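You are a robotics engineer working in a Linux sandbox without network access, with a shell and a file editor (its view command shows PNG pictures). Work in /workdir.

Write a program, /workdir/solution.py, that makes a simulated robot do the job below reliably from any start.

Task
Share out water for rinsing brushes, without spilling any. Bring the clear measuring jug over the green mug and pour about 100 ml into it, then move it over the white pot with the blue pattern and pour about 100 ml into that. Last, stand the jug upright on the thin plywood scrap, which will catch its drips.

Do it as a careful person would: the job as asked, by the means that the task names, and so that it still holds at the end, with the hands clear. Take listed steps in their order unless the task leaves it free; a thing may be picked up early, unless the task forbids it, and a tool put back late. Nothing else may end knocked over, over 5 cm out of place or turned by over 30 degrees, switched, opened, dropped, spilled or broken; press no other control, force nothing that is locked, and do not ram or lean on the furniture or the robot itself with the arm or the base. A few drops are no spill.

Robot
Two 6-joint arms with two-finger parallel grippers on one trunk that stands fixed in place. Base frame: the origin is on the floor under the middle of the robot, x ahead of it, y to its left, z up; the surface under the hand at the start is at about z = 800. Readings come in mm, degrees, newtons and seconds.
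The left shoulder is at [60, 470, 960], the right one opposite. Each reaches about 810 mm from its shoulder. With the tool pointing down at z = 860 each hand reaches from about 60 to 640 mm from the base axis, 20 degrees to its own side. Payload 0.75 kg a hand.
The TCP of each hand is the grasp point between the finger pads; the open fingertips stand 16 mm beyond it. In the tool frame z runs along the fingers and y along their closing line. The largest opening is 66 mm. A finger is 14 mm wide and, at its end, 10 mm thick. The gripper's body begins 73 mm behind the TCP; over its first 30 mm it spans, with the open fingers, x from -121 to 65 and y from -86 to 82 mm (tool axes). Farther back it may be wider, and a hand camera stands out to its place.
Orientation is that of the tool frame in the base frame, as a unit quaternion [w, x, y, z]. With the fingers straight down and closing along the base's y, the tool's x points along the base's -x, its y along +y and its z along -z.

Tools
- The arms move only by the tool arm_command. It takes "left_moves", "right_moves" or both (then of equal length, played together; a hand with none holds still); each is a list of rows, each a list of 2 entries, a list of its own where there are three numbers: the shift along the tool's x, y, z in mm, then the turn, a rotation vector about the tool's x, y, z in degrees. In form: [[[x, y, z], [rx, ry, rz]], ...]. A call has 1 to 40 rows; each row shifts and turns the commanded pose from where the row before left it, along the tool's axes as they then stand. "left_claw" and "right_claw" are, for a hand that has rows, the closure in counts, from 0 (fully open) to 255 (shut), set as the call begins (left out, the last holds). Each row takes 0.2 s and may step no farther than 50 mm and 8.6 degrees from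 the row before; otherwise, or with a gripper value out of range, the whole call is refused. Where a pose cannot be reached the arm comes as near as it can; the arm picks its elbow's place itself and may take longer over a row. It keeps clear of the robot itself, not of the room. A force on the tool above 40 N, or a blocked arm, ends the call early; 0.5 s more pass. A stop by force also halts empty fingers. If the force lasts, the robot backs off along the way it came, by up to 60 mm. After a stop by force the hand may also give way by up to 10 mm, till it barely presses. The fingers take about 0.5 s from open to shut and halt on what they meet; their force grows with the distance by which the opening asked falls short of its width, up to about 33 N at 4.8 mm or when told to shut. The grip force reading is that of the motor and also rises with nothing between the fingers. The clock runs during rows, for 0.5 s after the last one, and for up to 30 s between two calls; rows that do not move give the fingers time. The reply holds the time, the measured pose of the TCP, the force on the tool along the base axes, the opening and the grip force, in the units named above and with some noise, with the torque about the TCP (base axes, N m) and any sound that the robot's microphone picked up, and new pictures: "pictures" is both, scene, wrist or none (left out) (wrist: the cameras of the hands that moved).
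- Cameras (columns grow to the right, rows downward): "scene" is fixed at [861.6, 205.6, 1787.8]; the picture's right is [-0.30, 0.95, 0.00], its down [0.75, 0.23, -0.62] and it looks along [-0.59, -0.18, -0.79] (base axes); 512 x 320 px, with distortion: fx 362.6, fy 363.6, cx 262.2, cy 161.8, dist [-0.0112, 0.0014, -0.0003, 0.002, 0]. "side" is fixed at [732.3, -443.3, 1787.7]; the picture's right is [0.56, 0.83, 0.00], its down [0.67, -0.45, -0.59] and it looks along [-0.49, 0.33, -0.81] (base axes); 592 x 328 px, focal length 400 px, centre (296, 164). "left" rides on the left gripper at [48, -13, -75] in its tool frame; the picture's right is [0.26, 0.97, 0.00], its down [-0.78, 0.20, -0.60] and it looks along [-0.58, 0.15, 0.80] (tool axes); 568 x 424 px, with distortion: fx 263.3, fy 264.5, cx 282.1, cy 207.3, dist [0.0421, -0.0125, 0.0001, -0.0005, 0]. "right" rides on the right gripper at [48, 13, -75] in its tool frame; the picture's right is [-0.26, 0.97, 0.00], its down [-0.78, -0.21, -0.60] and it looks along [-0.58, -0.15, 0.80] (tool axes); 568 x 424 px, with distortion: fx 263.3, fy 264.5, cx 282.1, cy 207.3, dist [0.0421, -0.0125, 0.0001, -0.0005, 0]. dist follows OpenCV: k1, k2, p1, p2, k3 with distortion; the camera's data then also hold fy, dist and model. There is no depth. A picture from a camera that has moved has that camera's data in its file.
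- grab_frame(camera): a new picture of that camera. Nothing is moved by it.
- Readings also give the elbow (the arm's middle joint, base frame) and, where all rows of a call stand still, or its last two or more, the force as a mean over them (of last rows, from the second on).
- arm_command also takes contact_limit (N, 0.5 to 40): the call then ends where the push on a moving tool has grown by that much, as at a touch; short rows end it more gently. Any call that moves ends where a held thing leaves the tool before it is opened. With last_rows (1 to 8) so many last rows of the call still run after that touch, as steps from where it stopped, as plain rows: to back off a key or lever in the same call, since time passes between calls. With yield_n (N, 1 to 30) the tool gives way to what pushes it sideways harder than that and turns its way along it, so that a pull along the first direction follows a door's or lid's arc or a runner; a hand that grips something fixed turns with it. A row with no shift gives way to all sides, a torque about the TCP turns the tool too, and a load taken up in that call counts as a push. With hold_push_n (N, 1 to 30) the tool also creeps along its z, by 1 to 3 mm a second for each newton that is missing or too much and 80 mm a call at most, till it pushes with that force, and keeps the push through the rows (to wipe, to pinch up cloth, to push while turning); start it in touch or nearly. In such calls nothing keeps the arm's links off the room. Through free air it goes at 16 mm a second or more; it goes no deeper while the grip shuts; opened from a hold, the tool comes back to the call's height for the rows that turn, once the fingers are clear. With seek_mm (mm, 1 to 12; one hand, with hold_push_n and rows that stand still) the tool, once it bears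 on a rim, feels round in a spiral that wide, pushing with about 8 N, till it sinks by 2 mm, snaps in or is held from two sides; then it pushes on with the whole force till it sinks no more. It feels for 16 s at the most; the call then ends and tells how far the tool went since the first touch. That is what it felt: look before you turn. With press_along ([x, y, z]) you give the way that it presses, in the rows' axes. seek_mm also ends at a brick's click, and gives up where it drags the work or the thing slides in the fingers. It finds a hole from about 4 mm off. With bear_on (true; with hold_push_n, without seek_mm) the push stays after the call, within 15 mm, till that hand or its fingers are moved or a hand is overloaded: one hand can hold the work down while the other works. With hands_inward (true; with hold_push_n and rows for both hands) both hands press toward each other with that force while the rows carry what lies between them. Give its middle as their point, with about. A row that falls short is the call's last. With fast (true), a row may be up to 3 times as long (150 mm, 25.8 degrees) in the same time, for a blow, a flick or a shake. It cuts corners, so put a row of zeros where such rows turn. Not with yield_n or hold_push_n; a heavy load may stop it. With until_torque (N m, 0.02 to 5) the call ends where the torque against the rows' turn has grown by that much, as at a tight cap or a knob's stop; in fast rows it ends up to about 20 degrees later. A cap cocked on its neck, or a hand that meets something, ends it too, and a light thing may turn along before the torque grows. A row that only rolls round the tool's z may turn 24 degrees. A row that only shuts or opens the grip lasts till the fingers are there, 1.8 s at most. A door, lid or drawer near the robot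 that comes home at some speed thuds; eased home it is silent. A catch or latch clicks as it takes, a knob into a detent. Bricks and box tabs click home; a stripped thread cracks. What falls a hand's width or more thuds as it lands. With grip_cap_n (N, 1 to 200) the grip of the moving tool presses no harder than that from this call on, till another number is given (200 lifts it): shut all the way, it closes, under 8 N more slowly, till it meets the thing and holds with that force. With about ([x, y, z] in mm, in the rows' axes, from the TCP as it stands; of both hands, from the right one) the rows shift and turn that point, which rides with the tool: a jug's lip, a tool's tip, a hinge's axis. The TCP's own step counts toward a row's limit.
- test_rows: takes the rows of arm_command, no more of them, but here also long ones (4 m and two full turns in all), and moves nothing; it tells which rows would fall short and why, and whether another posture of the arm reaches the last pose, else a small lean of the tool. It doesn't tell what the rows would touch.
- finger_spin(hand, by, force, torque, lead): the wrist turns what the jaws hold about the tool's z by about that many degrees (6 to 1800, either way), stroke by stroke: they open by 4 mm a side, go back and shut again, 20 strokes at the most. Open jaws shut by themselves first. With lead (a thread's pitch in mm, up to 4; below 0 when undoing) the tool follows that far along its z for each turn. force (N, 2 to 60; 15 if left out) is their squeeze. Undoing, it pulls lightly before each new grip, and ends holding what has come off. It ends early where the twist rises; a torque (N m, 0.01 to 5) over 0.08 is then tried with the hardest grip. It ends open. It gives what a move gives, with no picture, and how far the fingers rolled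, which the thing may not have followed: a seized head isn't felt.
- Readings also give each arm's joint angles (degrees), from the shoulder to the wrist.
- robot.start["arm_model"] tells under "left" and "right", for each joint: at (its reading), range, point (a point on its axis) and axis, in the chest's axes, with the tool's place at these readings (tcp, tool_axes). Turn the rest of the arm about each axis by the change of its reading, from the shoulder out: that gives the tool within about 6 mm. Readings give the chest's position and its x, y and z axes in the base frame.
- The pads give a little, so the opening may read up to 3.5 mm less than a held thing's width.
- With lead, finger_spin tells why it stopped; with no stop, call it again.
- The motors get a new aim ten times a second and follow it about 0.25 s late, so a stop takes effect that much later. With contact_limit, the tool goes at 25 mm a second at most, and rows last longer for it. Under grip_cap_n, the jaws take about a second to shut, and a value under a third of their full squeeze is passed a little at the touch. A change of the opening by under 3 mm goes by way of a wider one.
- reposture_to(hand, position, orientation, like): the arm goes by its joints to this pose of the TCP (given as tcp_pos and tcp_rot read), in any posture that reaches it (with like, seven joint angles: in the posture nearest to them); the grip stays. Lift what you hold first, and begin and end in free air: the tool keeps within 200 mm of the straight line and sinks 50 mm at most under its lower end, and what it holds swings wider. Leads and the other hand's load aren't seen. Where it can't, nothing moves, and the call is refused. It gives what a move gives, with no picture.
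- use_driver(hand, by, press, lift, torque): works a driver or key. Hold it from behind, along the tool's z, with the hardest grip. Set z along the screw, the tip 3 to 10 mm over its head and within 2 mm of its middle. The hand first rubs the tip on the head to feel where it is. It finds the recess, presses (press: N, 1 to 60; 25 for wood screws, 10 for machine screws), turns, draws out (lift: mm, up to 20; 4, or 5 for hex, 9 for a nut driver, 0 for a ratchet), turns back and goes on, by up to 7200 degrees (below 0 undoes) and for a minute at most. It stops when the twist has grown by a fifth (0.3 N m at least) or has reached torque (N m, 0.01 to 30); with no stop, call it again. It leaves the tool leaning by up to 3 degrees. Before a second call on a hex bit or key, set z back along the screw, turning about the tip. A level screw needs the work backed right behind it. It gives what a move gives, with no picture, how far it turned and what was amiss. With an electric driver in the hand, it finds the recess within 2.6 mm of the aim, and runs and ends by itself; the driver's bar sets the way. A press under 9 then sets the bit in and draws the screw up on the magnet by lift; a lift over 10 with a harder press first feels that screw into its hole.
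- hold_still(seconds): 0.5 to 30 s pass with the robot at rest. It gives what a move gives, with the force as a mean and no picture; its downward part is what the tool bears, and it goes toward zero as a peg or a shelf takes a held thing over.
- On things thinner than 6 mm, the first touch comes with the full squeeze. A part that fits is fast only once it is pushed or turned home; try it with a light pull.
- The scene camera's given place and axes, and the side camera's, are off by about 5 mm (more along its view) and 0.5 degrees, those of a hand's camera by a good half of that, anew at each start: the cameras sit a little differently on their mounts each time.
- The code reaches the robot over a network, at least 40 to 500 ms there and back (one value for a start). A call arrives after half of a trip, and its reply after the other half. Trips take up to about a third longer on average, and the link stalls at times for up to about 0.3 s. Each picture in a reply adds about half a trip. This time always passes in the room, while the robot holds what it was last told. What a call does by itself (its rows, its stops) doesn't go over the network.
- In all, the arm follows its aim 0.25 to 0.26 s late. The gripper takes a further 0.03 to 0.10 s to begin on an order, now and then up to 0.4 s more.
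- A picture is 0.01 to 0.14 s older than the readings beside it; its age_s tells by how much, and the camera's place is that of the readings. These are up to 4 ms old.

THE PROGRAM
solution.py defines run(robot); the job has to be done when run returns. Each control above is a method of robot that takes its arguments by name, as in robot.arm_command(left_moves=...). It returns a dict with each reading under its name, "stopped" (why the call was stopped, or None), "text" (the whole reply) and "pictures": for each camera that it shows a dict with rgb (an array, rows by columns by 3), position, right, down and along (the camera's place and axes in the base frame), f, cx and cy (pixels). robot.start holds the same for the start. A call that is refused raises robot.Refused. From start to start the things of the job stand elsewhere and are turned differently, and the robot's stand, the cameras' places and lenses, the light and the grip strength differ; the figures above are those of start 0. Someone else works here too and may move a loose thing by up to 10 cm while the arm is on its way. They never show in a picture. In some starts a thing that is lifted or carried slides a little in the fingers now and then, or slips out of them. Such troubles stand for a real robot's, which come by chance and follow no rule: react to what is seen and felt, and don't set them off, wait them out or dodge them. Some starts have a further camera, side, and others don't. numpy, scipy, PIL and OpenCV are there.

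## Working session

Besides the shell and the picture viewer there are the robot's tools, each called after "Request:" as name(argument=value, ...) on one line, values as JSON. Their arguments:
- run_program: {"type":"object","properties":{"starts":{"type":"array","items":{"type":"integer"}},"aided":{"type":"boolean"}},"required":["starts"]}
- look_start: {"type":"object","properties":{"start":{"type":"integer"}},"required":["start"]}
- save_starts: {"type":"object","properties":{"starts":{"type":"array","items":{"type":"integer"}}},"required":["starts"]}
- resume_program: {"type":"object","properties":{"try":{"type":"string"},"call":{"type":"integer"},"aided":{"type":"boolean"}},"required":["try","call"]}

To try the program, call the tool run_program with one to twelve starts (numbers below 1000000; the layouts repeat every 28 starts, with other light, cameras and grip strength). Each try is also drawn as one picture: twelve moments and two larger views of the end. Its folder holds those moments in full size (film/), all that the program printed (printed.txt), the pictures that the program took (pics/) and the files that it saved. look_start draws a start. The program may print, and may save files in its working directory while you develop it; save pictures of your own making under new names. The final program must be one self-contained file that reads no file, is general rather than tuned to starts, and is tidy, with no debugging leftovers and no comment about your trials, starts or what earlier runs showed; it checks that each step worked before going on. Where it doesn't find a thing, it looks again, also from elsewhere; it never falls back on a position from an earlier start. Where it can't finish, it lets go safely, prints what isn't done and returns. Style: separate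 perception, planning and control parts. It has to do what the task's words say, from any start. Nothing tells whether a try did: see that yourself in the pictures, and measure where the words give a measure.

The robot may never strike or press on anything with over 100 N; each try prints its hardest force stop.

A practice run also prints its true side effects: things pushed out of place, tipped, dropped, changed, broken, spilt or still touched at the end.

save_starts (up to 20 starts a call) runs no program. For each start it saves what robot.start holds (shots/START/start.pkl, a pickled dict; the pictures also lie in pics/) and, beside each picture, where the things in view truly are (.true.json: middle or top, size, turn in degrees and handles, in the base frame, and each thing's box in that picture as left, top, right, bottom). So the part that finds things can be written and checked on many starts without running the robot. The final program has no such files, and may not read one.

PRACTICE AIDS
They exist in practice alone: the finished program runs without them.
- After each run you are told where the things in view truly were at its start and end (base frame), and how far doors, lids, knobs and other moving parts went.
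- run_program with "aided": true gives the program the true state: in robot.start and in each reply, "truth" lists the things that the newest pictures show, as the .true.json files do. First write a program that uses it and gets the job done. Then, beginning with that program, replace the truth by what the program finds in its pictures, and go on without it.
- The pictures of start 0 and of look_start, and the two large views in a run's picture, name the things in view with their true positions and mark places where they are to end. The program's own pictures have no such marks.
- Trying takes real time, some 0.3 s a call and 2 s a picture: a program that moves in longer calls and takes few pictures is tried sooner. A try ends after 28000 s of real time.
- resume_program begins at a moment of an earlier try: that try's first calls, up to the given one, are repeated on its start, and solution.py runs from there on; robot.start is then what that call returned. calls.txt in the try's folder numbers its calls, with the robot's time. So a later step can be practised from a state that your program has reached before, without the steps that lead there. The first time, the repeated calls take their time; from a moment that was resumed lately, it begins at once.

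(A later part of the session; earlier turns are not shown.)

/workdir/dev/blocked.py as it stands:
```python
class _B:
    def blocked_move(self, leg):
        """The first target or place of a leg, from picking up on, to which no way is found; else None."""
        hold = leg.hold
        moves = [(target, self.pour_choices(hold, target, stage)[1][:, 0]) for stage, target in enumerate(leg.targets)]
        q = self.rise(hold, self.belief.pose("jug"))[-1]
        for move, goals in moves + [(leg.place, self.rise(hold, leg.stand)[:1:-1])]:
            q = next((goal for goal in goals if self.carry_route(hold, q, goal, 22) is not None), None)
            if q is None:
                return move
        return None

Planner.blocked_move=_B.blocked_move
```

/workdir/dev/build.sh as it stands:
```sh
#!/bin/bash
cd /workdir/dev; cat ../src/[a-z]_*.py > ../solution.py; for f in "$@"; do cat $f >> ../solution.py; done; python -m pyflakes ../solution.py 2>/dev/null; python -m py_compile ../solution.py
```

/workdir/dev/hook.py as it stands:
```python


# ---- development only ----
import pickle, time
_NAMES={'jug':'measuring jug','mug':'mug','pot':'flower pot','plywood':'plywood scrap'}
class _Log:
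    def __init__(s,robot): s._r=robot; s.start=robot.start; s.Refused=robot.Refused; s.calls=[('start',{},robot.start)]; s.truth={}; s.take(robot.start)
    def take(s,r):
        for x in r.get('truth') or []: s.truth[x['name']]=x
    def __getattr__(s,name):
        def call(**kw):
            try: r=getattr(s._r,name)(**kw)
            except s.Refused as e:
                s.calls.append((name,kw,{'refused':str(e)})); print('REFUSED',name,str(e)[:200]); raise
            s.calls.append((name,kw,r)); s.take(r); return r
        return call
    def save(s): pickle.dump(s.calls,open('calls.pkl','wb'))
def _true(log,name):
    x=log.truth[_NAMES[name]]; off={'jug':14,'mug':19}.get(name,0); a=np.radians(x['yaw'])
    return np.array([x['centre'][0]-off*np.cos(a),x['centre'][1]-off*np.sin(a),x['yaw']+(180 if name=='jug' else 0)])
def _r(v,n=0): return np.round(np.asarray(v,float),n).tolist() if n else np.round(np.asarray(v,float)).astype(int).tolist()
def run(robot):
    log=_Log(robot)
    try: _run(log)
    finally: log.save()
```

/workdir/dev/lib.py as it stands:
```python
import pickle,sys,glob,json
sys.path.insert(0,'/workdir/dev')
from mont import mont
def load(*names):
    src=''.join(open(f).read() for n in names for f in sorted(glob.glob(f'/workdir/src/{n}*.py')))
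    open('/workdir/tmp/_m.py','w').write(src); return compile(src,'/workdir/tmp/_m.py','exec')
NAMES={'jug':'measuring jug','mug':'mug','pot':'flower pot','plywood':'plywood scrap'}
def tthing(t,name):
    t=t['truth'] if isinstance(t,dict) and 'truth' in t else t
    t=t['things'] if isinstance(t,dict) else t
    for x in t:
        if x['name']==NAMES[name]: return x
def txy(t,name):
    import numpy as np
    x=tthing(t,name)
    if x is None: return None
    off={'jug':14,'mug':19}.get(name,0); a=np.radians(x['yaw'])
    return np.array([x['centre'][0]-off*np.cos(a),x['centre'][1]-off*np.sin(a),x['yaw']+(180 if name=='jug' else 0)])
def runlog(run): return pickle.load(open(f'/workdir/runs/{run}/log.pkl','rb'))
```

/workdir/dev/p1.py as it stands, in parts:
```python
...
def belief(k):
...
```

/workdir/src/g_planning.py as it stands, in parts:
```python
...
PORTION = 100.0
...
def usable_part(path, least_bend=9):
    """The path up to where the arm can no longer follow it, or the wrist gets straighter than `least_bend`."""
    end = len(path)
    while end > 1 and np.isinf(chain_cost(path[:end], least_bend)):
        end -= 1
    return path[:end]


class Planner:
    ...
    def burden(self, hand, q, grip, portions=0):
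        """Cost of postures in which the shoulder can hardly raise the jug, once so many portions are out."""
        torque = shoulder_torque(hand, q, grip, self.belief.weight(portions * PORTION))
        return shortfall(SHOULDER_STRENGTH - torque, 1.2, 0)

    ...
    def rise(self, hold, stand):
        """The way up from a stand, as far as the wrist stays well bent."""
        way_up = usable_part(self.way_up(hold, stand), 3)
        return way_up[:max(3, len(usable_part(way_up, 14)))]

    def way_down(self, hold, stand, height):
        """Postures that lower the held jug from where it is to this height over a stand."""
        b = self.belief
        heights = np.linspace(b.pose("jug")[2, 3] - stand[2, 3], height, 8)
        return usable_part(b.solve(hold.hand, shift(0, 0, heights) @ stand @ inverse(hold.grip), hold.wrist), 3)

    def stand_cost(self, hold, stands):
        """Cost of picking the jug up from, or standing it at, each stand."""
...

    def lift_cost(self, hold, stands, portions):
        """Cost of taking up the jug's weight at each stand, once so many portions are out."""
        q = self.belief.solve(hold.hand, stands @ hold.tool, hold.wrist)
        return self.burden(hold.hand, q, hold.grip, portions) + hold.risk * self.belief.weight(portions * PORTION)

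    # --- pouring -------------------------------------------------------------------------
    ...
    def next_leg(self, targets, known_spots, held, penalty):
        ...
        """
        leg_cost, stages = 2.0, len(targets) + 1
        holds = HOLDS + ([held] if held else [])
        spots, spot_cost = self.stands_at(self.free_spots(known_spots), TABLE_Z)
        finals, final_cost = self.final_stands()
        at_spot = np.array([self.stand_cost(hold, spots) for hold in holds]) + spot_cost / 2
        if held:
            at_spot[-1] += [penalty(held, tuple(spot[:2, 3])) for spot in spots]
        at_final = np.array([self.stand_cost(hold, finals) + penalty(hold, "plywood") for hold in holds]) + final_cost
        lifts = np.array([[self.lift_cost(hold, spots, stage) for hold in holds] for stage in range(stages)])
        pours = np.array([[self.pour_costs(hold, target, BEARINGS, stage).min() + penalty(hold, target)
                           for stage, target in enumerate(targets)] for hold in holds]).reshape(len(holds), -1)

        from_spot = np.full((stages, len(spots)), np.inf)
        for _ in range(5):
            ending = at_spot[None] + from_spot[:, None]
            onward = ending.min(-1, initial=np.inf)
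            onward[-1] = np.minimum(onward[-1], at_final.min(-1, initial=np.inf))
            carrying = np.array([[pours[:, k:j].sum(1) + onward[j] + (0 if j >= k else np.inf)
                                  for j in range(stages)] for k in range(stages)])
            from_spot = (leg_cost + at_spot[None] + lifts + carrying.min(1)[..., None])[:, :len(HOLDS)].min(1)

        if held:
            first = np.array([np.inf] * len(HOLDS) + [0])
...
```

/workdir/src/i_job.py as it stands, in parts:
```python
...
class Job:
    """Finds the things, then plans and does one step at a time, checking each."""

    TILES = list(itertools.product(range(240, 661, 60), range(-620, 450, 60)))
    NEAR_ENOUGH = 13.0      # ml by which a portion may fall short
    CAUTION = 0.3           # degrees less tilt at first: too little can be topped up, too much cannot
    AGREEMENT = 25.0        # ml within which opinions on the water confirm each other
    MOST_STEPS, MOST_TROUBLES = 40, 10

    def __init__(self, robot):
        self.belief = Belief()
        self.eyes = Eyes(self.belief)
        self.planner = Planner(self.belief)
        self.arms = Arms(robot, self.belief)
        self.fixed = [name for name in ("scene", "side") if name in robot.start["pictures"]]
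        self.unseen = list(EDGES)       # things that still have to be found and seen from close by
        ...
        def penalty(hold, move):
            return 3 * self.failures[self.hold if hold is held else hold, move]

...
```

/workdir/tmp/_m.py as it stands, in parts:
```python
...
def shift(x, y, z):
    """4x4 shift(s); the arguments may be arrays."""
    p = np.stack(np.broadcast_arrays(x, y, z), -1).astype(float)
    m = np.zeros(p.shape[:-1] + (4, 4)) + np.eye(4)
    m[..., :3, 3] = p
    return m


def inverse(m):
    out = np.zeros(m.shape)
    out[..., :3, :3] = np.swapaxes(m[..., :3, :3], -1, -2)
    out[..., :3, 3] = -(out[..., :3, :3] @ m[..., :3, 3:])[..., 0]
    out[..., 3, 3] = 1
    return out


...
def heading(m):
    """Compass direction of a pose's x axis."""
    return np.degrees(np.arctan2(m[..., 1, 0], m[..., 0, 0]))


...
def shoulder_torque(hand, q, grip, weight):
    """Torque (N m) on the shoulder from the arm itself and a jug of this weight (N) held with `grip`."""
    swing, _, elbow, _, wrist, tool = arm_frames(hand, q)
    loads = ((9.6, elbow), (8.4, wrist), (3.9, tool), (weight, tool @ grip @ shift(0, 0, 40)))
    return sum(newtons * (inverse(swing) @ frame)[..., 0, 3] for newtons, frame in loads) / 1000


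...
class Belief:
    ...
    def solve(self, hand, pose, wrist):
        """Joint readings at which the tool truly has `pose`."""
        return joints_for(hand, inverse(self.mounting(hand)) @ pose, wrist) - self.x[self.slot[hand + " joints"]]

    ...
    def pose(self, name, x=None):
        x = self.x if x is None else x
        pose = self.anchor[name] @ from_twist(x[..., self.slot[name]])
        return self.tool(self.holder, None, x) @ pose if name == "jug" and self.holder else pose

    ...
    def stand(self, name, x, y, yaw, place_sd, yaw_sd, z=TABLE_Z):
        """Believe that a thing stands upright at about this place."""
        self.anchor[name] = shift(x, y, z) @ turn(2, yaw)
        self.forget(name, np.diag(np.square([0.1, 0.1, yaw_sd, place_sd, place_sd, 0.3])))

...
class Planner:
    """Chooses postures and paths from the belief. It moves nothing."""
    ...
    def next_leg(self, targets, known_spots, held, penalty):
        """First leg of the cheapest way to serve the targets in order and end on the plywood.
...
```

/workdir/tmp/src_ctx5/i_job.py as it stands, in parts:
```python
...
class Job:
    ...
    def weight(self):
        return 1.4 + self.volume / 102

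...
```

```bash
cd /workdir/dev; cat > el2.py <<'E'
from p1 import *
import os
for d in sorted(glob.glob('/workdir/runs/0[34]*_start*')):
    if not os.path.exists(d+'/shots.pkl') or int(os.path.basename(d)[:3])<33: continue
    S=pickle.load(open(d+'/shots.pkl','rb')); best=(0,)
    for s in S:
        st=s['state']
        if st['holder'] and st['volume']:
            h=st['holder']; q=st['joints'][h]; g=st['anchor']['jug']
            best=max(best,(round(float(shoulder_torque(h,q,g,1.4+st['volume']/102)),1),h[0],q[1],q[2],s['call'],round(st['volume'])))
    if best[0]>11: print(os.path.basename(d),int(d.split('start')[1])%28,best)
E
python el2.py; time python p2.py "[None]"
```

```text
034_start57 1 (11.1, 'r', np.float64(31.7), np.float64(76.9), 66, 306)
034_start58 2 (11.5, 'r', np.float64(33.2), np.float64(78.7), 53, 308)
034_start72 16 (11.1, 'r', np.float64(43.8), np.float64(72.0), 155, 98)
034_start90 6 (11.4, 'l', np.float64(40.2), np.float64(81.7), 126, 208)
035_start76 20 (12.2, 'r', np.float64(53.2), np.float64(35.4), 118, 104)
035_start78 22 (11.6, 'r', np.float64(40.6), np.float64(79.4), 59, 307)
035_start79 23 (12.2, 'r', np.float64(59.7), np.float64(29.1), 117, 90)
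035_start81 25 (11.3, 'r', np.float64(53.9), np.float64(54.8), 125, 69)
035_start82 26 (11.3, 'l', np.float64(39.2), np.float64(83.1), 136, 203)
035_start87 3 (11.5, 'r', np.float64(39.2), np.float64(49.9), 93, 296)
037_start77 21 (11.6, 'r', np.float64(36.7), np.float64(72.6), 60, 283)
037_start84 0 (11.6, 'r', np.float64(48.9), np.float64(62.0), 173, 106)
037_start86 2 (11.5, 'r', np.float64(32.7), np.float64(79.9), 72, 303)
037_start88 4 (11.4, 'r', np.float64(31.5), np.float64(81.0), 69, 307)
037_start92 8 (11.2, 'l', np.float64(39.4), np.float64(82.6), 129, 203)
038_start100 16 (11.2, 'r', np.float64(43.9), np.float64(71.2), 191, 112)
038_start95 11 (11.5, 'r', np.float64(32.5), np.float64(75.8), 62, 306)
038_start96 12 (11.3, 'l', np.float64(40.2), np.float64(81.1), 127, 196)
038_start97 13 (11.3, 'r', np.float64(41.6), np.float64(50.8), 171, 95)
040_start101 17 (11.9, 'r', np.float64(51.2), np.float64(60.4), 122, 104)
040_start102 18 (11.1, 'r', np.float64(45.9), np.float64(68.0), 220, 122)
040_start104 20 (12.0, 'r', np.float64(59.4), np.float64(44.9), 125, 62)
040_start105 21 (11.3, 'r', np.float64(33.1), np.float64(78.7), 114, 301)
040_start106 22 (11.4, 'r', np.float64(42.0), np.float64(76.5), 64, 305)
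040_start107 23 (11.7, 'l', np.float64(48.8), np.float64(45.8), 157, 102)
040_start109 25 (11.5, 'r', np.float64(53.3), np.float64(54.4), 116, 104)
041_start112 0 (11.6, 'r', np.float64(48.0), np.float64(61.3), 284, 104)
041_start113 1 (11.3, 'r', np.float64(34.6), np.float64(72.0), 64, 291)
041_start114 2 (11.5, 'r', np.float64(33.5), np.float64(79.2), 63, 306)
041_start115 3 (11.2, 'l', np.float64(42.0), np.float64(55.6), 209, 96)
041_start116 4 (11.2, 'r', np.float64(29.2), np.float64(84.3), 155, 305)
041_start120 8 (11.3, 'l', np.float64(39.8), np.float64(82.1), 141, 209)
041_start121 9 (12.4, 'r', np.float64(57.3), np.float64(25.7), 112, 102)
041_start122 10 (11.1, 'r', np.float64(31.5), np.float64(67.9), 52, 295)
041_start123 11 (11.3, 'r', np.float64(33.9), np.float64(75.3), 62, 304)
None 0:r+1H28mp | 1:r+1H22mp | 2:r-1H16mp | 3:r+1R,r+1H28mp,l-1H28 | 4:r-1H16mp,l+1H28 | 5:r+1R,r-1H22mp | 6:r+1H28,l+1H28m,r+1H28p | 7:r-1H22mp,l-1H28 | 8:r+1H28,l+1H28m,r+1H28p | 9:r+1H28mp,l+1H28 | 10:r+1R,r+1H28mp | 11:l+1H28m,r+1H28p | 12:r+1H28,l+1H28m,r+1H28p | 13:r+1R,l+1H28m,r+1H28p | 14:r+1H28mp | 15:r-1H22mp,l-1H28 | 16:l+1H28m,r+1H28p | 17:r-1H22mp | 18:r+1H28,l+1H28m,r-1H28p | 19:r+1H28mp | 20:r-1H22mp,l-1H28 | 21:r+1H16mp | 22:r+1H28,l+1H28m,r+1H28p,l-1H28 | 23:r+1H28mp,l-1H22 | 24:r+1H22mp,l+1H28 | 25:r-1H22mp | 26:r-1H28,l+1H28m,r+1H28p | 27:r+1H28mp
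real	1m5.189s
user	1m2.697s
sys	0m2.660s
```

```bash
cd /workdir; rm -rf tmp/src_ctx8; cp -r src tmp/src_ctx8; python - <<'E'
import re
p='src/g_planning.py'; s=open(p).read()
def rep(a,b):
    global s
    assert s.count(a)==1,a
    s=s.replace(a,b)
rep('''        """The way up from a stand, as far as the wrist stays well bent."""
        way_up = usable_part(self.way_up(hold, stand), 3)
        return way_up[:max(3, len(usable_part(way_up, 14)))]
''','''        """The way up from a stand, as far as the elbow and the wrist stay well bent."""
        way_up = usable_part(self.way_up(hold, stand), 3)
        well_bent = (way_up[:, 2] > 45) & (np.abs(way_up[:, 4]) > 14)
        return way_up[:max(3, np.logical_and.accumulate(well_bent).sum())]
''')
rep('''        heights = np.linspace(b.pose("jug")[2, 3] - stand[2, 3], height, 8)
        return usable_part(b.solve(hold.hand, shift(0, 0, heights) @ stand @ inverse(hold.grip), hold.wrist), 3)
''','''        heights = np.linspace(height, b.pose("jug")[2, 3] - stand[2, 3], 8)
        return usable_part(b.solve(hold.hand, shift(0, 0, heights) @ stand @ inverse(hold.grip), hold.wrist), 3)[::-1]
''')
rep('''    def lift_cost(self, hold, stands, portions):
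        """Cost of taking up the jug's weight at each stand, once so many portions are out."""
        q = self.belief.solve(hold.hand, stands @ hold.tool, hold.wrist)
        return self.burden(hold.hand, q, hold.grip, portions) + hold.risk * self.belief.weight(portions * PORTION)
''','''    def burden_at(self, hold, stands, portions):
        return self.burden(hold.hand, self.belief.solve(hold.hand, stands @ hold.tool, hold.wrist), hold.grip, portions)

    def lift_cost(self, hold, stands, portions):
        """Cost of taking up the jug's weight at each stand, once so many portions are out."""
        return self.burden_at(hold, stands, portions) + hold.risk * self.belief.weight(portions * PORTION)

    def landing_cost(self, hold, stands, portions):
        """Cost of bringing that weight to each stand. Where it cannot be raised again, there is no way back."""
        return np.minimum(4 * self.burden_at(hold, stands, portions), 7)
''')
rep('''        at_final = np.array([self.stand_cost(hold, finals) + penalty(hold, "plywood") for hold in holds]) + final_cost
        lifts = np.array([[self.lift_cost(hold, spots, stage) for hold in holds] for stage in range(stages)])
''','''        at_final = np.array([self.stand_cost(hold, finals) + self.landing_cost(hold, finals, len(targets))
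                             + penalty(hold, "plywood") for hold in holds]) + final_cost
        lifts, landings = (np.array([[cost(hold, spots, stage) for hold in holds] for stage in range(stages)])
                           for cost in (self.lift_cost, self.landing_cost))
''')
rep("ending = at_spot[None] + from_spot[:, None]","ending = at_spot[None] + landings + from_spot[:, None]")
open(p,'w').write(s)
p='src/i_job.py'; s=open(p).read()
rep("MOST_STEPS, MOST_TROUBLES = 40, 10","MOST_STEPS, MOST_TROUBLES = 50, 16")
open(p,'w').write(s)
E
cd dev; time python p2.py "[None,1,2]"
```

```text
None 0:r+1H28mp | 1:r+1H22mp | 2:r-1H16mp | 3:r+1R,r+1H28mp,l-1H28 | 4:r-1H16mp,l+1H28 | 5:r+1R,r-1H22mp | 6:r+1H28,l+1H28m,r+1H28p | 7:r-1H22mp,l-1H28 | 8:r+1H28,l+1H28m,r+1H28p | 9:r+1H28mp,l+1H28 | 10:r+1R,r+1H28mp | 11:l+1H28m,r+1H28p | 12:r+1H28,l+1H28m,r+1H28p | 13:r+1R,l+1H28m,r+1H28p | 14:r+1H28mp | 15:r-1H22mp,l-1H28 | 16:l+1H28m,r+1H28p | 17:r-1H22mp | 18:r+1H28,l+1H28m,r-1H28p | 19:r+1H28mp | 20:r-1H22mp,l-1H28 | 21:r+1H16mp | 22:r+1H28,l+1H28m,r+1H28p,l-1H28 | 23:r+1H28mp,l-1H22 | 24:r+1H22mp,l+1H28 | 25:r-1H22mp | 26:r-1H28,l+1H28m,r+1H28p | 27:r+1H28mp
1 0:r+1H28mp | 1:r+1H22mp | 2:r-1H16mp | 3:NONE | 4:r-1H22mp,l+1H28 | 5:r+1R,r+1H28mp | 6:r+1H28,l+1H28m,r+1H28p | 7:r-1H28mp,l-1H28 | 8:r+1H28,l+1H28m,r+1H28p | 9:r+1H28mp,l-1H28 | 10:r+1R,r-1H22mp | 11:r+1H22mp | 12:r+1H28,l+1H28m,r+1H28p | 13:r+1R,l+1H28m,r+1H28p | 14:r+1H28mp | 15:r+1H28mp,l-1H28 | 16:r+1H28mp | 17:r-1H22mp | 18:r+1H28,l+1H28m,r-1H22p | 19:r+1H28mp | 20:r-1H22mp,l-1H28 | 21:r+1H16mp | 22:r+1H28,l+1H28m,r+1H28p,l-1H28 | 23:r+1R,r+1H28mp,l+1H28 | 24:r+1H22mp,l+1H28 | 25:r-1H22mp | 26:r+1H28,l-1H28m,r+1H28p | 27:r+1H28mp
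2 0:r+1R,r+1H28mp | 1:r+1H22mp | 2:r-1H16mp | 3:r+1R,r+1H28mp,l+1H28 | 4:r-1H16mp,l+1H28 | 5:r+1R,r-1H22mp | 6:r+1H28,l+1H28m,r+1H28p | 7:l+1H28m,r+1H28p,l+1H28 | 8:r+1H28,l+1H28m,r+1H28p | 9:r+1H28mp,l+1H28 | 10:r+1R,r+1H28mp | 11:r+1H28mp | 12:r+1H28,l+1H28m,r+1H28p | 13:r+1R,l+1H28m,r+1H28p | 14:r-1H28mp | 15:r-1H28mp,l-1H28 | 16:l+1H28m,r+1H28p | 17:r-1H22mp,l-1H28 | 18:r+1R,l+1H28m,r-1H28p | 19:r+1H28mp | 20:r+1R,r-1H22mp,l-1H28 | 21:r+1H16mp | 22:r+1R,l+1H28m,r+1H28p,l-1H28 | 23:r+1H28mp,l+1H28 | 24:r+1H28mp,l+1H28 | 25:r-1H22mp | 26:l+1H28m,r+1H28p | 27:r+1H22mp
real	3m18.584s
user	3m11.403s
sys	0m7.312s
```

```bash
cd /workdir/dev; cat > p3.py <<'E'
from p1 import *
from multiprocessing import Pool
def study(a):
    k,seed=a
    b=belief(k); r=np.random.default_rng(seed*100+k); n=sys.argv[1]; p=b.pose(n)
    for _ in range(50):
        a=r.uniform(0,6.3); d=r.uniform(40,100); xy=p[:2,3]+d*np.array([np.cos(a),np.sin(a)])
        R={'jug':75,'mug':55,'pot':85,'plywood':80}
        if xy[0]>280 and all(math.dist(xy,b.pose(o)[:2,3])>R[n]+R[o]+5 for o in R if o!=n): break
    b.stand(n,*xy,heading(p)+r.uniform(-20,20),1,1)
    P=Planner(b); leg=P.next_leg(['mug','pot'],[tuple(b.pose('jug')[:2,3])],None,lambda *a:0)
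    return k,seed,np.round(p[:2,3]).tolist(),np.round(xy).tolist(),round(float(heading(b.pose(n)))),None if leg is None else round(float(P.total),1)
if __name__=='__main__':
    with Pool(2) as pool: R=pool.map(study,[(k,s) for k in range(28) for s in range(int(sys.argv[2]))])
    print(len(R)); [print(r) for r in R if r[-1] is None]
    print(sorted([r[-1] for r in R if r[-1]])[-10:])
E
export OMP_NUM_THREADS=1; for n in jug mug pot plywood; do echo $n; python p3.py $n 4; done; grep -h "moved\|Someone" ../runs/0*/printed.txt | head
```

```text
jug
112
[7.2, 7.2, 7.4, 7.5, 8.2, 9.5, 10.1, 10.2, 10.2, 10.7]
mug
112
[7.4, 7.6, 7.6, 7.7, 7.7, 7.7, 8.0, 8.5, 9.5, 11.4]
pot
112
[7.6, 7.6, 7.6, 7.8, 7.8, 8.0, 8.9, 8.9, 10.2, 11.3]
plywood
112
[7.4, 7.6, 7.6, 8.5, 8.5, 8.5, 8.5, 8.9, 8.9, 8.9]
REFUSED arm_command row 3 steps farther than a row can; nothing moved
Refused: row 3 steps farther than a row can; nothing moved
  File "solution.py", line 835, in _find_moved
  File "solution.py", line 835, in _find_moved
  File "solution.py", line 835, in _find_moved
  File "solution.py", line 835, in _find_moved
```

```bash
cd /workdir; dev/build.sh hook.py y1.py; python dev/lint.py
```

```text
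unused arg pot_edges plain
unused arg plywood_edges plain
unused def run
```

Request:
run_program(starts=[149,132,135,129,137,124,125,126,127,128,130,131])

```text
start 149: the program ran to its end; ended at 464 s after 179 calls; force stops 0; side effects: none; picture: runs/042_start149/film.png
truly, at the start (base frame, mm): measuring jug middle [338.0, -114.0, 872.0], turned -151.0 degrees; mug middle [419.0, 63.0, 847.0], turned 172.0 degrees; flower pot middle [504.0, -359.0, 863.0], turned -104.0 degrees; plywood scrap middle [387.0, 242.0, 803.0], turned 152.0 degrees
truly, at the end (base frame, mm): measuring jug middle [399.0, 239.0, 878.0], turned -16.0 degrees; mug middle [419.0, 63.0, 847.0], turned 172.0 degrees; flower pot middle [504.0, -359.0, 863.0], turned -104.0 degrees; plywood scrap middle [387.0, 242.0, 803.0], turned 152.0 degrees
truly, parts that move: measuring tape hook slides from 0 (shut) to 50 (open) mm: 50 at the start, 50 to 50 on the way, 50 at the end; measuring tape slides from 0 (shut) to 50 (open) mm: 50 at the start, 44 to 50 on the way, 50 at the end; tape release button slides from 0 (shut) to 3 (open) mm: -0 at the start, -0 to -0 on the way, -0 at the end
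The mug has had about 100 ml.
The pot has had about 95 ml.
The jug stands on the plywood.
DBG t 463.9 calls 180 cpu 38

start 132: the program ran to its end; ended at 447 s after 176 calls; force stops 0; side effects: none; picture: runs/042_start132/film.png
truly, at the start (base frame, mm): measuring jug middle [428.0, -203.0, 872.0], turned 155.0 degrees; mug middle [493.0, 28.0, 847.0], turned 140.0 degrees; flower pot middle [376.0, -465.0, 863.0], turned -158.0 degrees; plywood scrap middle [354.0, 265.0, 803.0], turned -45.0 degrees
truly, at the end (base frame, mm): measuring jug middle [342.0, 262.0, 878.0], turned -179.0 degrees; mug middle [493.0, 28.0, 847.0], turned 140.0 degrees; flower pot middle [376.0, -465.0, 863.0], turned -158.0 degrees; plywood scrap middle [354.0, 265.0, 803.0], turned -45.0 degrees
truly, parts that move: measuring tape hook slides from 0 (shut) to 50 (open) mm: 50 at the start, 50 to 50 on the way, 50 at the end; measuring tape slides from 0 (shut) to 50 (open) mm: 50 at the start, 0 to 50 on the way, 50 at the end; spray bottle trigger turns from 0 (shut) to 20 (open) degrees: -0 at the start, -0 to -0 on the way, -0 at the end
The mug has had about 97 ml.
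The pot has had about 95 ml.
The jug stands on the plywood.
DBG t 446.6 calls 177 cpu 46

start 135: the program ran to its end; ended at 546 s after 234 calls; force stops 0; side effects: none; picture: runs/042_start135/film.png
truly, at the start (base frame, mm): measuring jug middle [454.0, -208.0, 872.0], turned 3.0 degrees; mug middle [385.0, 26.0, 847.0], turned -180.0 degrees; flower pot middle [432.0, -460.0, 863.0], turned 78.0 degrees; plywood scrap middle [435.0, 193.0, 803.0], turned 108.0 degrees; spray bottle trigger middle [612.0, 701.0, 1025.0], turned to -0.0 degrees (shut 0.0, open 20.0)
truly, at the end (base frame, mm): measuring jug middle [422.0, 194.0, 878.0], turned -180.0 degrees; mug middle [385.0, 26.0, 847.0], turned -180.0 degrees; flower pot middle [502.0, -405.0, 863.0], turned 77.0 degrees; plywood scrap middle [435.0, 193.0, 803.0], turned 108.0 degrees
truly, parts that move: spray bottle trigger turns from 0 (shut) to 20 (open) degrees: -0 at the start, -0 to -0 on the way, -0 at the end; measuring tape hook slides from 0 (shut) to 50 (open) mm: 50 at the start, 50 to 50 on the way, 50 at the end; measuring tape slides from 0 (shut) to 50 (open) mm: 50 at the start, 50 to 50 on the way, 50 at the end; tape release button slides from 0 (shut) to 3 (open) mm: -0 at the start, -0 to -0 on the way, -0 at the end
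The mug has had about 94 ml.
The pot has had about 93 ml.
The jug stands on the plywood.
DBG t 545.5 calls 235 cpu 49

start 129: the program ran to its end; ended at 356 s after 136 calls; force stops 0; side effects: none; picture: runs/042_start129/film.png
truly, at the start (base frame, mm): measuring jug middle [342.0, -110.0, 872.0], turned 161.0 degrees; mug middle [447.0, 44.0, 847.0], turned 167.0 degrees; flower pot middle [440.0, -403.0, 863.0], turned 9.0 degrees; plywood scrap middle [364.0, 222.0, 803.0], turned -174.0 degrees
truly, at the end (base frame, mm): measuring jug middle [331.0, 217.0, 878.0], turned -166.0 degrees; mug middle [447.0, 44.0, 847.0], turned 167.0 degrees; flower pot middle [440.0, -403.0, 863.0], turned 9.0 degrees; plywood scrap middle [364.0, 222.0, 803.0], turned -174.0 degrees
truly, parts that move: measuring tape hook slides from 0 (shut) to 50 (open) mm: 50 at the start, 50 to 50 on the way, 50 at the end; measuring tape slides from 0 (shut) to 50 (open) mm: 50 at the start, 44 to 50 on the way, 50 at the end; spray bottle trigger turns from 0 (shut) to 20 (open) degrees: -0 at the start, -0 to -0 on the way, -0 at the end
The mug has had about 103 ml.
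The pot has had about 91 ml.
The jug stands on the plywood.
DBG t 356.2 calls 137 cpu 42

start 137: the program ran to its end; ended at 357 s after 129 calls; force stops 0; side effects: none; picture: runs/042_start137/film.png
truly, at the start (base frame, mm): measuring jug middle [327.0, -202.0, 872.0], turned -45.0 degrees; mug middle [507.0, -27.0, 847.0], turned -22.0 degrees; flower pot middle [509.0, -446.0, 863.0], turned -153.0 degrees; plywood scrap middle [431.0, 144.0, 803.0], turned 174.0 degrees; spray bottle trigger middle [583.0, 670.0, 1025.0], turned to -0.0 degrees (shut 0.0, open 20.0); spray bottle middle [590.0, 634.0, 935.0], turned -80.0 degrees
truly, at the end (base frame, mm): measuring jug middle [415.0, 132.0, 878.0], turned -75.0 degrees; mug middle [507.0, -27.0, 847.0], turned -22.0 degrees; flower pot middle [509.0, -446.0, 863.0], turned -153.0 degrees; plywood scrap middle [431.0, 144.0, 803.0], turned 174.0 degrees; spray bottle trigger middle [583.0, 670.0, 1025.0], turned to -0.0 degrees (shut 0.0, open 20.0)
truly, parts that move: spray bottle trigger turns from 0 (shut) to 20 (open) degrees: -0 at the start, -0 to -0 on the way, -0 at the end; measuring tape hook slides from 0 (shut) to 50 (open) mm: 50 at the start, 50 to 50 on the way, 50 at the end; measuring tape slides from 0 (shut) to 50 (open) mm: 50 at the start, 44 to 50 on the way, 50 at the end
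The mug has had about 100 ml.
The pot has had about 96 ml.
The jug stands on the plywood.
DBG t 356.6 calls 130 cpu 39

start 124: the program ran to its end; ended at 602 s after 231 calls; force stops 0; side effects: none; picture: runs/042_start124/film.png
truly, at the start (base frame, mm): measuring jug middle [520.0, -96.0, 872.0], turned -98.0 degrees; mug middle [496.0, 90.0, 847.0], turned -109.0 degrees; flower pot middle [469.0, -431.0, 863.0], turned 94.0 degrees; plywood scrap middle [350.0, 146.0, 803.0], turned 85.0 degrees
truly, at the end (base frame, mm): measuring jug middle [340.0, 141.0, 878.0], turned -151.0 degrees; mug middle [496.0, 90.0, 847.0], turned -109.0 degrees; flower pot middle [469.0, -431.0, 863.0], turned 94.0 degrees; plywood scrap middle [350.0, 146.0, 803.0], turned 85.0 degrees
truly, parts that move: measuring tape hook slides from 0 (shut) to 50 (open) mm: 50 at the start, 50 to 50 on the way, 50 at the end; measuring tape slides from 0 (shut) to 50 (open) mm: 50 at the start, 50 to 50 on the way, 50 at the end
The mug has had about 90 ml.
The pot has had about 100 ml.
The jug stands on the plywood.
DBG t 601.9 calls 232 cpu 57

start 125: the program ran to its end; ended at 627 s after 272 calls; force stops 0; side effects: none; picture: runs/042_start125/film.png
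truly, at the start (base frame, mm): measuring jug middle [455.0, -69.0, 872.0], turned 79.0 degrees; mug middle [412.0, 144.0, 847.0], turned -86.0 degrees; flower pot middle [410.0, -359.0, 863.0], turned 144.0 degrees; plywood scrap middle [294.0, 170.0, 803.0], turned -90.0 degrees
truly, at the end (base frame, mm): measuring jug middle [284.0, 158.0, 878.0], turned -151.0 degrees; mug middle [412.0, 144.0, 847.0], turned -86.0 degrees; flower pot middle [381.0, -422.0, 863.0], turned 145.0 degrees; plywood scrap middle [294.0, 170.0, 803.0], turned -90.0 degrees
truly, parts that move: measuring tape hook slides from 0 (shut) to 50 (open) mm: 50 at the start, 50 to 50 on the way, 50 at the end; measuring tape slides from 0 (shut) to 50 (open) mm: 50 at the start, 50 to 50 on the way, 50 at the end; spray bottle trigger turns from 0 (shut) to 20 (open) degrees: -0 at the start, -0 to -0 on the way, -0 at the end
The mug has had about 93 ml.
The pot has had about 103 ml.
The jug stands on the plywood.
DBG t 626.7 calls 273 cpu 74

start 126: the program ran to its end; ended at 300 s after 129 calls; force stops 0; side effects: none; picture: runs/042_start126/film.png
truly, at the start (base frame, mm): measuring jug middle [327.0, -120.0, 872.0], turned 179.0 degrees; mug middle [465.0, 68.0, 847.0], turned 80.0 degrees; flower pot middle [488.0, -397.0, 863.0], turned 51.0 degrees; plywood scrap middle [341.0, 82.0, 803.0], turned -89.0 degrees
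truly, at the end (base frame, mm): measuring jug middle [329.0, 74.0, 878.0], turned -150.0 degrees; mug middle [465.0, 68.0, 847.0], turned 80.0 degrees; flower pot middle [488.0, -397.0, 863.0], turned 51.0 degrees; plywood scrap middle [341.0, 82.0, 803.0], turned -89.0 degrees
truly, parts that move: measuring tape slides from 0 (shut) to 50 (open) mm: 50 at the start, 44 to 50 on the way, 50 at the end; measuring tape hook slides from 0 (shut) to 50 (open) mm: 50 at the start, 50 to 50 on the way, 50 at the end; spray bottle trigger turns from 0 (shut) to 20 (open) degrees: -0 at the start, -0 to -0 on the way, -0 at the end
The mug has had about 101 ml.
The pot has had about 100 ml.
The jug stands on the plywood.
DBG t 299.6 calls 130 cpu 38

start 127: the program ran to its end; ended at 442 s after 181 calls; force stops 0; side effects: none; picture: runs/042_start127/film.png
truly, at the start (base frame, mm): measuring jug middle [414.0, -79.0, 872.0], turned 156.0 degrees; mug middle [456.0, 74.0, 847.0], turned -6.0 degrees; flower pot middle [549.0, -400.0, 863.0], turned -124.0 degrees; plywood scrap middle [495.0, 291.0, 803.0], turned 80.0 degrees
truly, at the end (base frame, mm): measuring jug middle [482.0, 288.0, 878.0], turned -165.0 degrees; mug middle [456.0, 74.0, 847.0], turned -6.0 degrees; flower pot middle [549.0, -400.0, 863.0], turned -124.0 degrees; plywood scrap middle [495.0, 291.0, 803.0], turned 80.0 degrees
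truly, parts that move: measuring tape hook slides from 0 (shut) to 50 (open) mm: 50 at the start, 50 to 50 on the way, 50 at the end; measuring tape slides from 0 (shut) to 50 (open) mm: 50 at the start, 50 to 50 on the way, 50 at the end
The mug has had about 97 ml.
The pot has had about 98 ml.
The jug stands on the plywood.
DBG t 441.5 calls 182 cpu 42

start 128: the program ran to its end; ended at 863 s after 345 calls; force stops 0; side effects: none; picture: runs/042_start128/film.png
truly, at the start (base frame, mm): measuring jug middle [338.0, -43.0, 872.0], turned 77.0 degrees; mug middle [493.0, 86.0, 847.0], turned -104.0 degrees; flower pot middle [467.0, -394.0, 863.0], turned -40.0 degrees; plywood scrap middle [333.0, 205.0, 803.0], turned -83.0 degrees
truly, at the end (base frame, mm): measuring jug middle [327.0, 189.0, 878.0], turned -120.0 degrees; mug middle [493.0, 86.0, 847.0], turned -104.0 degrees; flower pot middle [467.0, -394.0, 863.0], turned -40.0 degrees; plywood scrap middle [333.0, 205.0, 803.0], turned -83.0 degrees
truly, parts that move: measuring tape slides from 0 (shut) to 50 (open) mm: 50 at the start, 44 to 50 on the way, 50 at the end; measuring tape hook slides from 0 (shut) to 50 (open) mm: 50 at the start, 50 to 50 on the way, 50 at the end; spray bottle trigger turns from 0 (shut) to 20 (open) degrees: -0 at the start, -0 to -0 on the way, -0 at the end
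Trying again, because the jug has slid too far in the fingers.
Trying again, because the left arm was stopped: it fell short.
The mug has had about 98 ml.
The pot has had about 102 ml.
The jug stands on the plywood.
DBG t 862.8 calls 346 cpu 80

start 130: the program ran to its end; ended at 538 s after 219 calls; force stops 0; side effects: none; picture: runs/042_start130/film.png
truly, at the start (base frame, mm): measuring jug middle [370.0, -91.0, 872.0], turned -82.0 degrees; mug middle [486.0, 133.0, 847.0], turned 161.0 degrees; flower pot middle [338.0, -432.0, 863.0], turned 71.0 degrees; plywood scrap middle [322.0, 118.0, 803.0], turned -80.0 degrees
truly, at the end (base frame, mm): measuring jug middle [313.0, 127.0, 878.0], turned 134.0 degrees; mug middle [486.0, 133.0, 847.0], turned 161.0 degrees; flower pot middle [338.0, -432.0, 863.0], turned 71.0 degrees; plywood scrap middle [322.0, 118.0, 803.0], turned -80.0 degrees
truly, parts that move: measuring tape slides from 0 (shut) to 50 (open) mm: 50 at the start, 0 to 50 on the way, 50 at the end; measuring tape hook slides from 0 (shut) to 50 (open) mm: 50 at the start, 50 to 50 on the way, 50 at the end; tape release button slides from 0 (shut) to 3 (open) mm: -0 at the start, -0 to -0 on the way, -0 at the end
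The mug has had about 100 ml.
The pot has had about 95 ml.
The jug stands on the plywood.
DBG t 537.9 calls 220 cpu 54

start 131: the program ran to its end; ended at 335 s after 133 calls; force stops 0; side effects: none; picture: runs/042_start131/film.png
truly, at the start (base frame, mm): measuring jug middle [329.0, -145.0, 872.0], turned -118.0 degrees; mug middle [520.0, 56.0, 847.0], turned 58.0 degrees; flower pot middle [432.0, -378.0, 863.0], turned -139.0 degrees; plywood scrap middle [337.0, 65.0, 803.0], turned 170.0 degrees
truly, at the end (base frame, mm): measuring jug middle [331.0, 52.0, 878.0], turned -105.0 degrees; mug middle [520.0, 56.0, 847.0], turned 58.0 degrees; flower pot middle [432.0, -378.0, 863.0], turned -139.0 degrees; plywood scrap middle [337.0, 65.0, 803.0], turned 170.0 degrees
truly, parts that move: measuring tape slides from 0 (shut) to 50 (open) mm: 50 at the start, 0 to 50 on the way, 50 at the end; measuring tape hook slides from 0 (shut) to 50 (open) mm: 50 at the start, 50 to 50 on the way, 50 at the end; tape release button slides from 0 (shut) to 3 (open) mm: -0 at the start, -0 to -0 on the way, -0 at the end
The mug has had about 96 ml.
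The pot has had about 102 ml.
The jug stands on the plywood.
DBG t 335.2 calls 134 cpu 40
```

```bash
cd /workdir/dev; python am.py 042; grep -n "fell short\|slid too" ../runs/042_start128/trace.txt | cut -c1-200; cat ../src/c_things.py
```

```text
042_start124 [290, 306, 300] | mug 64.3 [] cap 206 [216] | pot 71.4 [] cap 114 [107]
042_start125 [302, 304, 300, 302] | mug 64.2 [] cap 208 [216] | pot 71.4 [] cap 114 [103]
042_start126 [302, 306, 286, 282] | mug 64.9 [] cap 198 [194] | pot 72.4 [] cap 102 [88]
042_start127 [298, 308, 302, 304] | mug 63.7 [] cap 215 [202] | pot 71.7 [] cap 110 [110]
042_start128 [302, 306, 294, 310] | mug 64.1 [] cap 209 [206] | pot 71.9 [] cap 108 [101]
042_start129 [306, 302, 292, 304] | mug 64.4 [] cap 205 [196] | pot 72.1 [] cap 106 [110]
042_start130 [310, 304, 308, 304] | mug 63.7 [] cap 215 [204] | pot 71.1 [] cap 117 [110]
042_start131 [304, 306, 306, 302] | mug 64.2 [] cap 208 [214] | pot 71.4 [] cap 114 [103]
042_start132 [306, 298, 302, 284] | mug 64.6 [] cap 202 [204] | pot 71.9 [] cap 108 [107]
042_start135 [302, 306, 306, 290] | mug 64.2 [] cap 208 [212] | pot 71.4 [] cap 114 [118]
042_start137 [304, 302, 302, 304] | mug 64.0 [] cap 211 [200] | pot 71.5 [] cap 112 [105]
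042_start149 [304, 308, 308, 302] | mug 63.9 [] cap 212 [204] | pot 71.3 [] cap 115 [110]
first 12 believed-true 0.0 0.0 gauge-cap -2.3 7.8 corr nan
second 12 believed-true 0.0 0.0 gauge-cap -5.0 5.6 corr nan
88: 108 t=  263 serve(mug) !! Trouble: the jug has slid too far in the fingers [4s] slide=[4, -3, -2, -19, 0, -3] w=9.7
95: 115 t=  285   pour(mug,0,-0.3) !! Trouble: the jug has slid too far in the fingers [1s] vol=303 poured={'mug': 0, 'pot': 0}
97: 116 t=  293     take_aim(mug,0,52.1) !! Trouble: the jug has slid too far in the fingers [1s] slide=[4, -3, -2, -19, 0, -3] w=9.7
227: 271 t=  678 set_down([331, 201, 806, 120]) !! Trouble: the left arm was stopped: it fell short [1s]
229: 273 t=  693   arrive(a(6, 6),plywood) !! Trouble: the left arm was stopped: it fell short [1s]
230: 273 t=  693     post(left,[jug,plywood],f,a(6, 6)) !! Trouble: the left arm was stopped: it fell short [1s]


# =============================================================================
# Models of the things (origin: middle of the foot; jug spout and mug handle on +x)
# =============================================================================

TABLE_Z = 800.0
UP = np.array([0.0, 0, 1])
CLEAR, GREEN, PALE, TAN, RED = range(5)     # colour features in which an edge may show

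JUG_HEIGHT, JUG_FOOT, JUG_TOP, JUG_SPOUT = 145.0, 49.8, 59.7, 11.6
JUG_FLOOR, JUG_WALL = 4.8, 1.8
HANDLE_X, HANDLE_TOP, HANDLE_END, HANDLE_BEND = -94.6, 132.5, 42.0, 16.6
HANDLE_WIDTH, HANDLE_THICKNESS = 22.0, 12.0
LIP = np.array([JUG_TOP + JUG_SPOUT, 0, JUG_HEIGHT])
THROAT_X, THROAT_Z = 56.5, 126.3        # where the wall gives way to the spout
SCALE = np.array([20.3, 36.4, 52.0, 67.1, 81.4, 95.3, 108.7, 121.9])    # heights of its marks, 125 ml apart
MUG_RADIUS, MUG_HEIGHT = 39.0, 95.0
POT_RADIUS, POT_HEIGHT = 82.3, 125.0
PLYWOOD_SIZE = (171.2, 114.8, 6.0)

# Upright cylinders (x, radius, height) that contain each thing.
SOLIDS = {"jug": [(0, 61, 146), (58, 14, 146), (-72, 13, 139), (-90, 13, 139)],
          "mug": [(0, 40, 95), (50, 12, 91), (66, 12, 82)],
          "pot": [(0, 84, 125)],
          "plywood": []}
MIDDLES = {"jug": np.array([-15.0, 0, 80]), "mug": np.array([0.0, 0, 70]),
           "pot": np.array([0.0, 0, 90]), "plywood": np.zeros(3)}


def circle(radius, z, angles):
    c, s = np.cos(angles), np.sin(angles)
    return np.stack([radius * c, radius * s, z + 0 * c], -1)


def around(n):
    return (np.arange(n) + 0.5) * 2 * np.pi / n - np.pi


def jug_radius(z):
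    return JUG_FOOT + (JUG_TOP - JUG_FOOT) * z / JUG_HEIGHT


def jug_rim(angles, spout=JUG_SPOUT):
    return circle(JUG_TOP + spout * np.exp(-(angles / 0.31) ** 2), JUG_HEIGHT, angles)


def edge(points, along, inward, feature):
    """Rows of: point, direction of the edge, direction to its bright side, feature."""
    return np.column_stack([points, along, inward, np.full(len(points), feature)])


def ring_edge(points, feature):
    along = unit(np.roll(points, -1, 0) - np.roll(points, 1, 0))
    return edge(points, along, along[:, [1, 0, 2]] * [-1, 1, 0], feature)


def body_edge(eye, foot_radius, top_radius, height, corner, feature, n):
    """Silhouette of a tapered, round body with a rounded foot, seen from `eye`."""
    taper = (top_radius - foot_radius) / height
    rows = []
    reach = (foot_radius + taper * eye[2]) / (math.hypot(eye[0], eye[1]) + 1e-9)
    z = np.linspace(corner, height, n + 2)[1:-1]
    for side in (-1, 1) if abs(reach) < 0.97 else ():
        a = np.full(n, math.atan2(eye[1], eye[0]) + side * math.acos(reach))
        out = circle(1, 0, a)
        rows.append(edge(circle(foot_radius + taper * z, z, a), out * taper + [0, 0, 1], -out, feature))
    a = around(4 * n)
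    out = circle(1, 0, a)
    core = circle(foot_radius + taper * corner - corner, corner, a)
    across, up = ((eye - core) * out).sum(1), eye[2] - corner
    slope = np.arctan2(up, across) - np.sign(eye[2]) * np.arccos(np.minimum(corner / np.hypot(across, up), 1))
    normal = out * np.cos(slope)[:, None] + np.sin(slope)[:, None] * [0, 0, 1]
    foot = edge(core + corner * normal, circle(1, 0, a + np.pi / 2), -normal, feature)
    return np.vstack(rows + [foot[(slope < -taper) & (slope > -np.pi / 2)]])


def handle_edge(eye, x, z, half_width, half_thickness, feature):
    """Silhouette of an oval bar that runs through the points (x, 0, z)."""
    spine = np.stack([x, 0 * x, z], -1)
    along = unit(np.gradient(spine, axis=0))
    flat = along[:, ::-1] * [-1, 0, 1]
    normal = unit(np.cross(along, eye - spine))
    a, b = half_width * normal[:, 1:2], half_thickness * (normal * flat).sum(1, keepdims=True)
    offset = (half_width * a * [0, 1, 0] + half_thickness * b * flat) / (np.hypot(a, b) + 1e-9)
    side_on = np.abs((along * unit(eye - spine)).sum(1)) < 0.97
    return np.vstack([edge(spine + s * offset, along, -s * normal, feature)[side_on] for s in (-1, 1)])


def clear_of_body(eye, edges, radius, height):
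    """The edges whose line of sight misses an upright cylinder on the origin."""
    points = edges[:, :3]
    ray = points[:, None] + np.linspace(-160, 160, 41)[:, None] * unit(eye - points)[:, None]
    inside = (np.hypot(ray[..., 0], ray[..., 1]) < radius) & (np.abs(ray[..., 2] - height / 2) < height / 2)
    return edges[~inside.any(1)]


def scale_edges(eye):
    """Borders of the red strokes and numbers on the jug's wall, where they are legible."""
    rows = []
    for angles, heights, half, across in (((71, 75), SCALE, 0.6, False), ((82,), SCALE[1::2], 0.6, False),
                                          ((91, 95, 99), SCALE[1:6:2], 2.9, False),
                                          ((91, 96, 101), SCALE[7:], 2.2, False), ((95,), SCALE[1:6:2], 6.0, True)):
        a, z = (grid.ravel() for grid in np.meshgrid(np.radians(angles), heights))
        points, round_about = circle(jug_radius(z), z, a), circle(1, 0, a + np.pi / 2)
        along, out = (0 * points + UP, round_about) if across else (round_about, 0 * points + UP)
        distance, ray = np.linalg.norm(eye - points, axis=1), unit(eye - points)
        facing = (circle(1, 0, a) * ray).sum(1)
        blurred = np.hypot(half, distance / 250 / np.linalg.norm(np.cross(ray, out), axis=1))[:, None]
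        legible = (distance < 560 * np.abs(facing) ** 0.7) & ((facing > 0) | (z > 60))
        rows += [edge(points + side * blurred * out, along, -side * out, RED)[legible] for side in (-1, 1)]
    return np.vstack(rows)


def jug_edges(eye, plain):
    """Edges to be seen from `eye`; `plain` leaves out what depends on the thing's turn."""
    a = around(60)
    rim = ring_edge(jug_rim(a, 0 if plain else JUG_SPOUT), CLEAR)
    rim[:, 6:9] -= UP
    far = (circle(1, (JUG_FOOT - JUG_TOP) / JUG_HEIGHT, a) * (eye - rim[:, :3])).sum(1) < 0
    rim = rim[far == (eye[2] > JUG_HEIGHT)]
    body = body_edge(eye, JUG_FOOT, JUG_TOP, JUG_HEIGHT, 3.7, CLEAR, 14)
    if plain:
        return np.vstack([rim, body])
    under_spout = (np.abs(body[:, 1]) < 0.75 * body[:, 0]) & (body[:, 2] > 80)
    bend = np.linspace(0, np.pi / 2, 5)[1:-1]
    x0, z0 = HANDLE_X + HANDLE_BEND, HANDLE_TOP - HANDLE_BEND
    x = np.r_[np.linspace(-63, x0, 5), x0 - HANDLE_BEND * np.sin(bend), np.full(11, HANDLE_X)]
    z = np.r_[np.full(5, HANDLE_TOP), z0 + HANDLE_BEND * np.cos(bend), np.linspace(z0, HANDLE_END + 6, 11)]
    handle = handle_edge(eye, x, z, HANDLE_WIDTH / 2, HANDLE_THICKNESS / 2, CLEAR)
    return np.vstack([rim, body[~under_spout], handle, scale_edges(eye)])


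def mug_edges(eye, plain):
    rows = [ring_edge(circle(MUG_RADIUS, MUG_HEIGHT - 0.4, around(40)), PALE),
            body_edge(eye, MUG_RADIUS, MUG_RADIUS, MUG_HEIGHT, 7.7, GREEN, 9)]
    if not plain:
        a = np.linspace(-1.25, 1.25, 11)
        handle = handle_edge(eye, 40.1 + 31 * np.cos(a), 55 + 31 * np.sin(a), 7.2, 4.6, GREEN)
        rows.append(clear_of_body(eye, handle, MUG_RADIUS + 2, MUG_HEIGHT))
    return np.vstack(rows)


def pot_edges(eye, plain):
    return np.vstack([ring_edge(circle(POT_RADIUS, POT_HEIGHT - 2, around(60)), CLEAR),
                      body_edge(eye, 73.6, POT_RADIUS, POT_HEIGHT - 5, 27, CLEAR, 9)])


def plywood_edges(eye, plain):
    length, width, thickness = PLYWOOD_SIZE
    rows = []
    for quarter, (reach, half) in enumerate([(length / 2, width / 2), (width / 2, length / 2)] * 2):
        frame = turn(2, 90 * quarter)
        y = np.linspace(6 - half, half - 6, round(half / 4))
        z = thickness if eye @ frame[:3, 0] < reach else 0.7 * thickness
        points = apply(frame, np.stack([reach + 0 * y, y, z + 0 * y], -1))
        rows.append(edge(points, 0 * points + frame[:3, 1], 0 * points - frame[:3, 0], TAN))
    return np.vstack(rows)


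EDGES = {"mug": mug_edges, "plywood": plywood_edges, "pot": pot_edges, "jug": jug_edges}
STANDING = ("mug", "plywood", "pot")    # the things that the robot never moves


# --- the water in the jug ----------------------------------------------------------

def water_edges(level, up):
    """Outline of the surface; `level` is its height on the jug's axis."""
    a, inset = around(72), JUG_WALL + 1.2
    slant = np.cos(a) * up[0] / up[2] + np.sin(a) * up[1] / up[2]
    z = level - (jug_radius(level) - inset) * slant
    return ring_edge(circle(jug_radius(z) - inset, z, a), CLEAR)


LEVELS = np.arange(JUG_FLOOR, JUG_HEIGHT, 1.0)
LEVEL_VOLUMES = np.r_[0, np.cumsum(np.pi * (jug_radius(LEVELS[1:] - 0.5) - JUG_WALL) ** 2)] / 1000


def volume_at_level(level):
    return float(np.interp(level, LEVELS, LEVEL_VOLUMES))


def level_of_volume(volume):
    return float(np.interp(volume, LEVEL_VOLUMES, LEVELS))


def capacity(tilt):
    """Water that stays in the jug when it is tipped toward its spout."""
    z = LEVELS + 0.5
    radius = jug_radius(z) - JUG_WALL
    shore = np.clip((THROAT_X - (THROAT_Z - z) / math.tan(math.radians(tilt))) / radius, -1, 1)
    return float((radius ** 2 * (np.arccos(shore) - shore * np.sqrt(1 - shore ** 2))).sum() / 1000)


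def tilt_for_volume(volume):
    """Tilt at which just this much water stays in the jug."""
    tilts = np.arange(85.0, 20, -1)
    return float(np.interp(volume, [capacity(tilt) for tilt in tilts], tilts))
numpy/lib/_function_base_impl.py:3065: RuntimeWarning: invalid value encountered in divide
  c /= stddev[:, None]
numpy/lib/_function_base_impl.py:3066: RuntimeWarning: invalid value encountered in divide
  c /= stddev[None, :]
```

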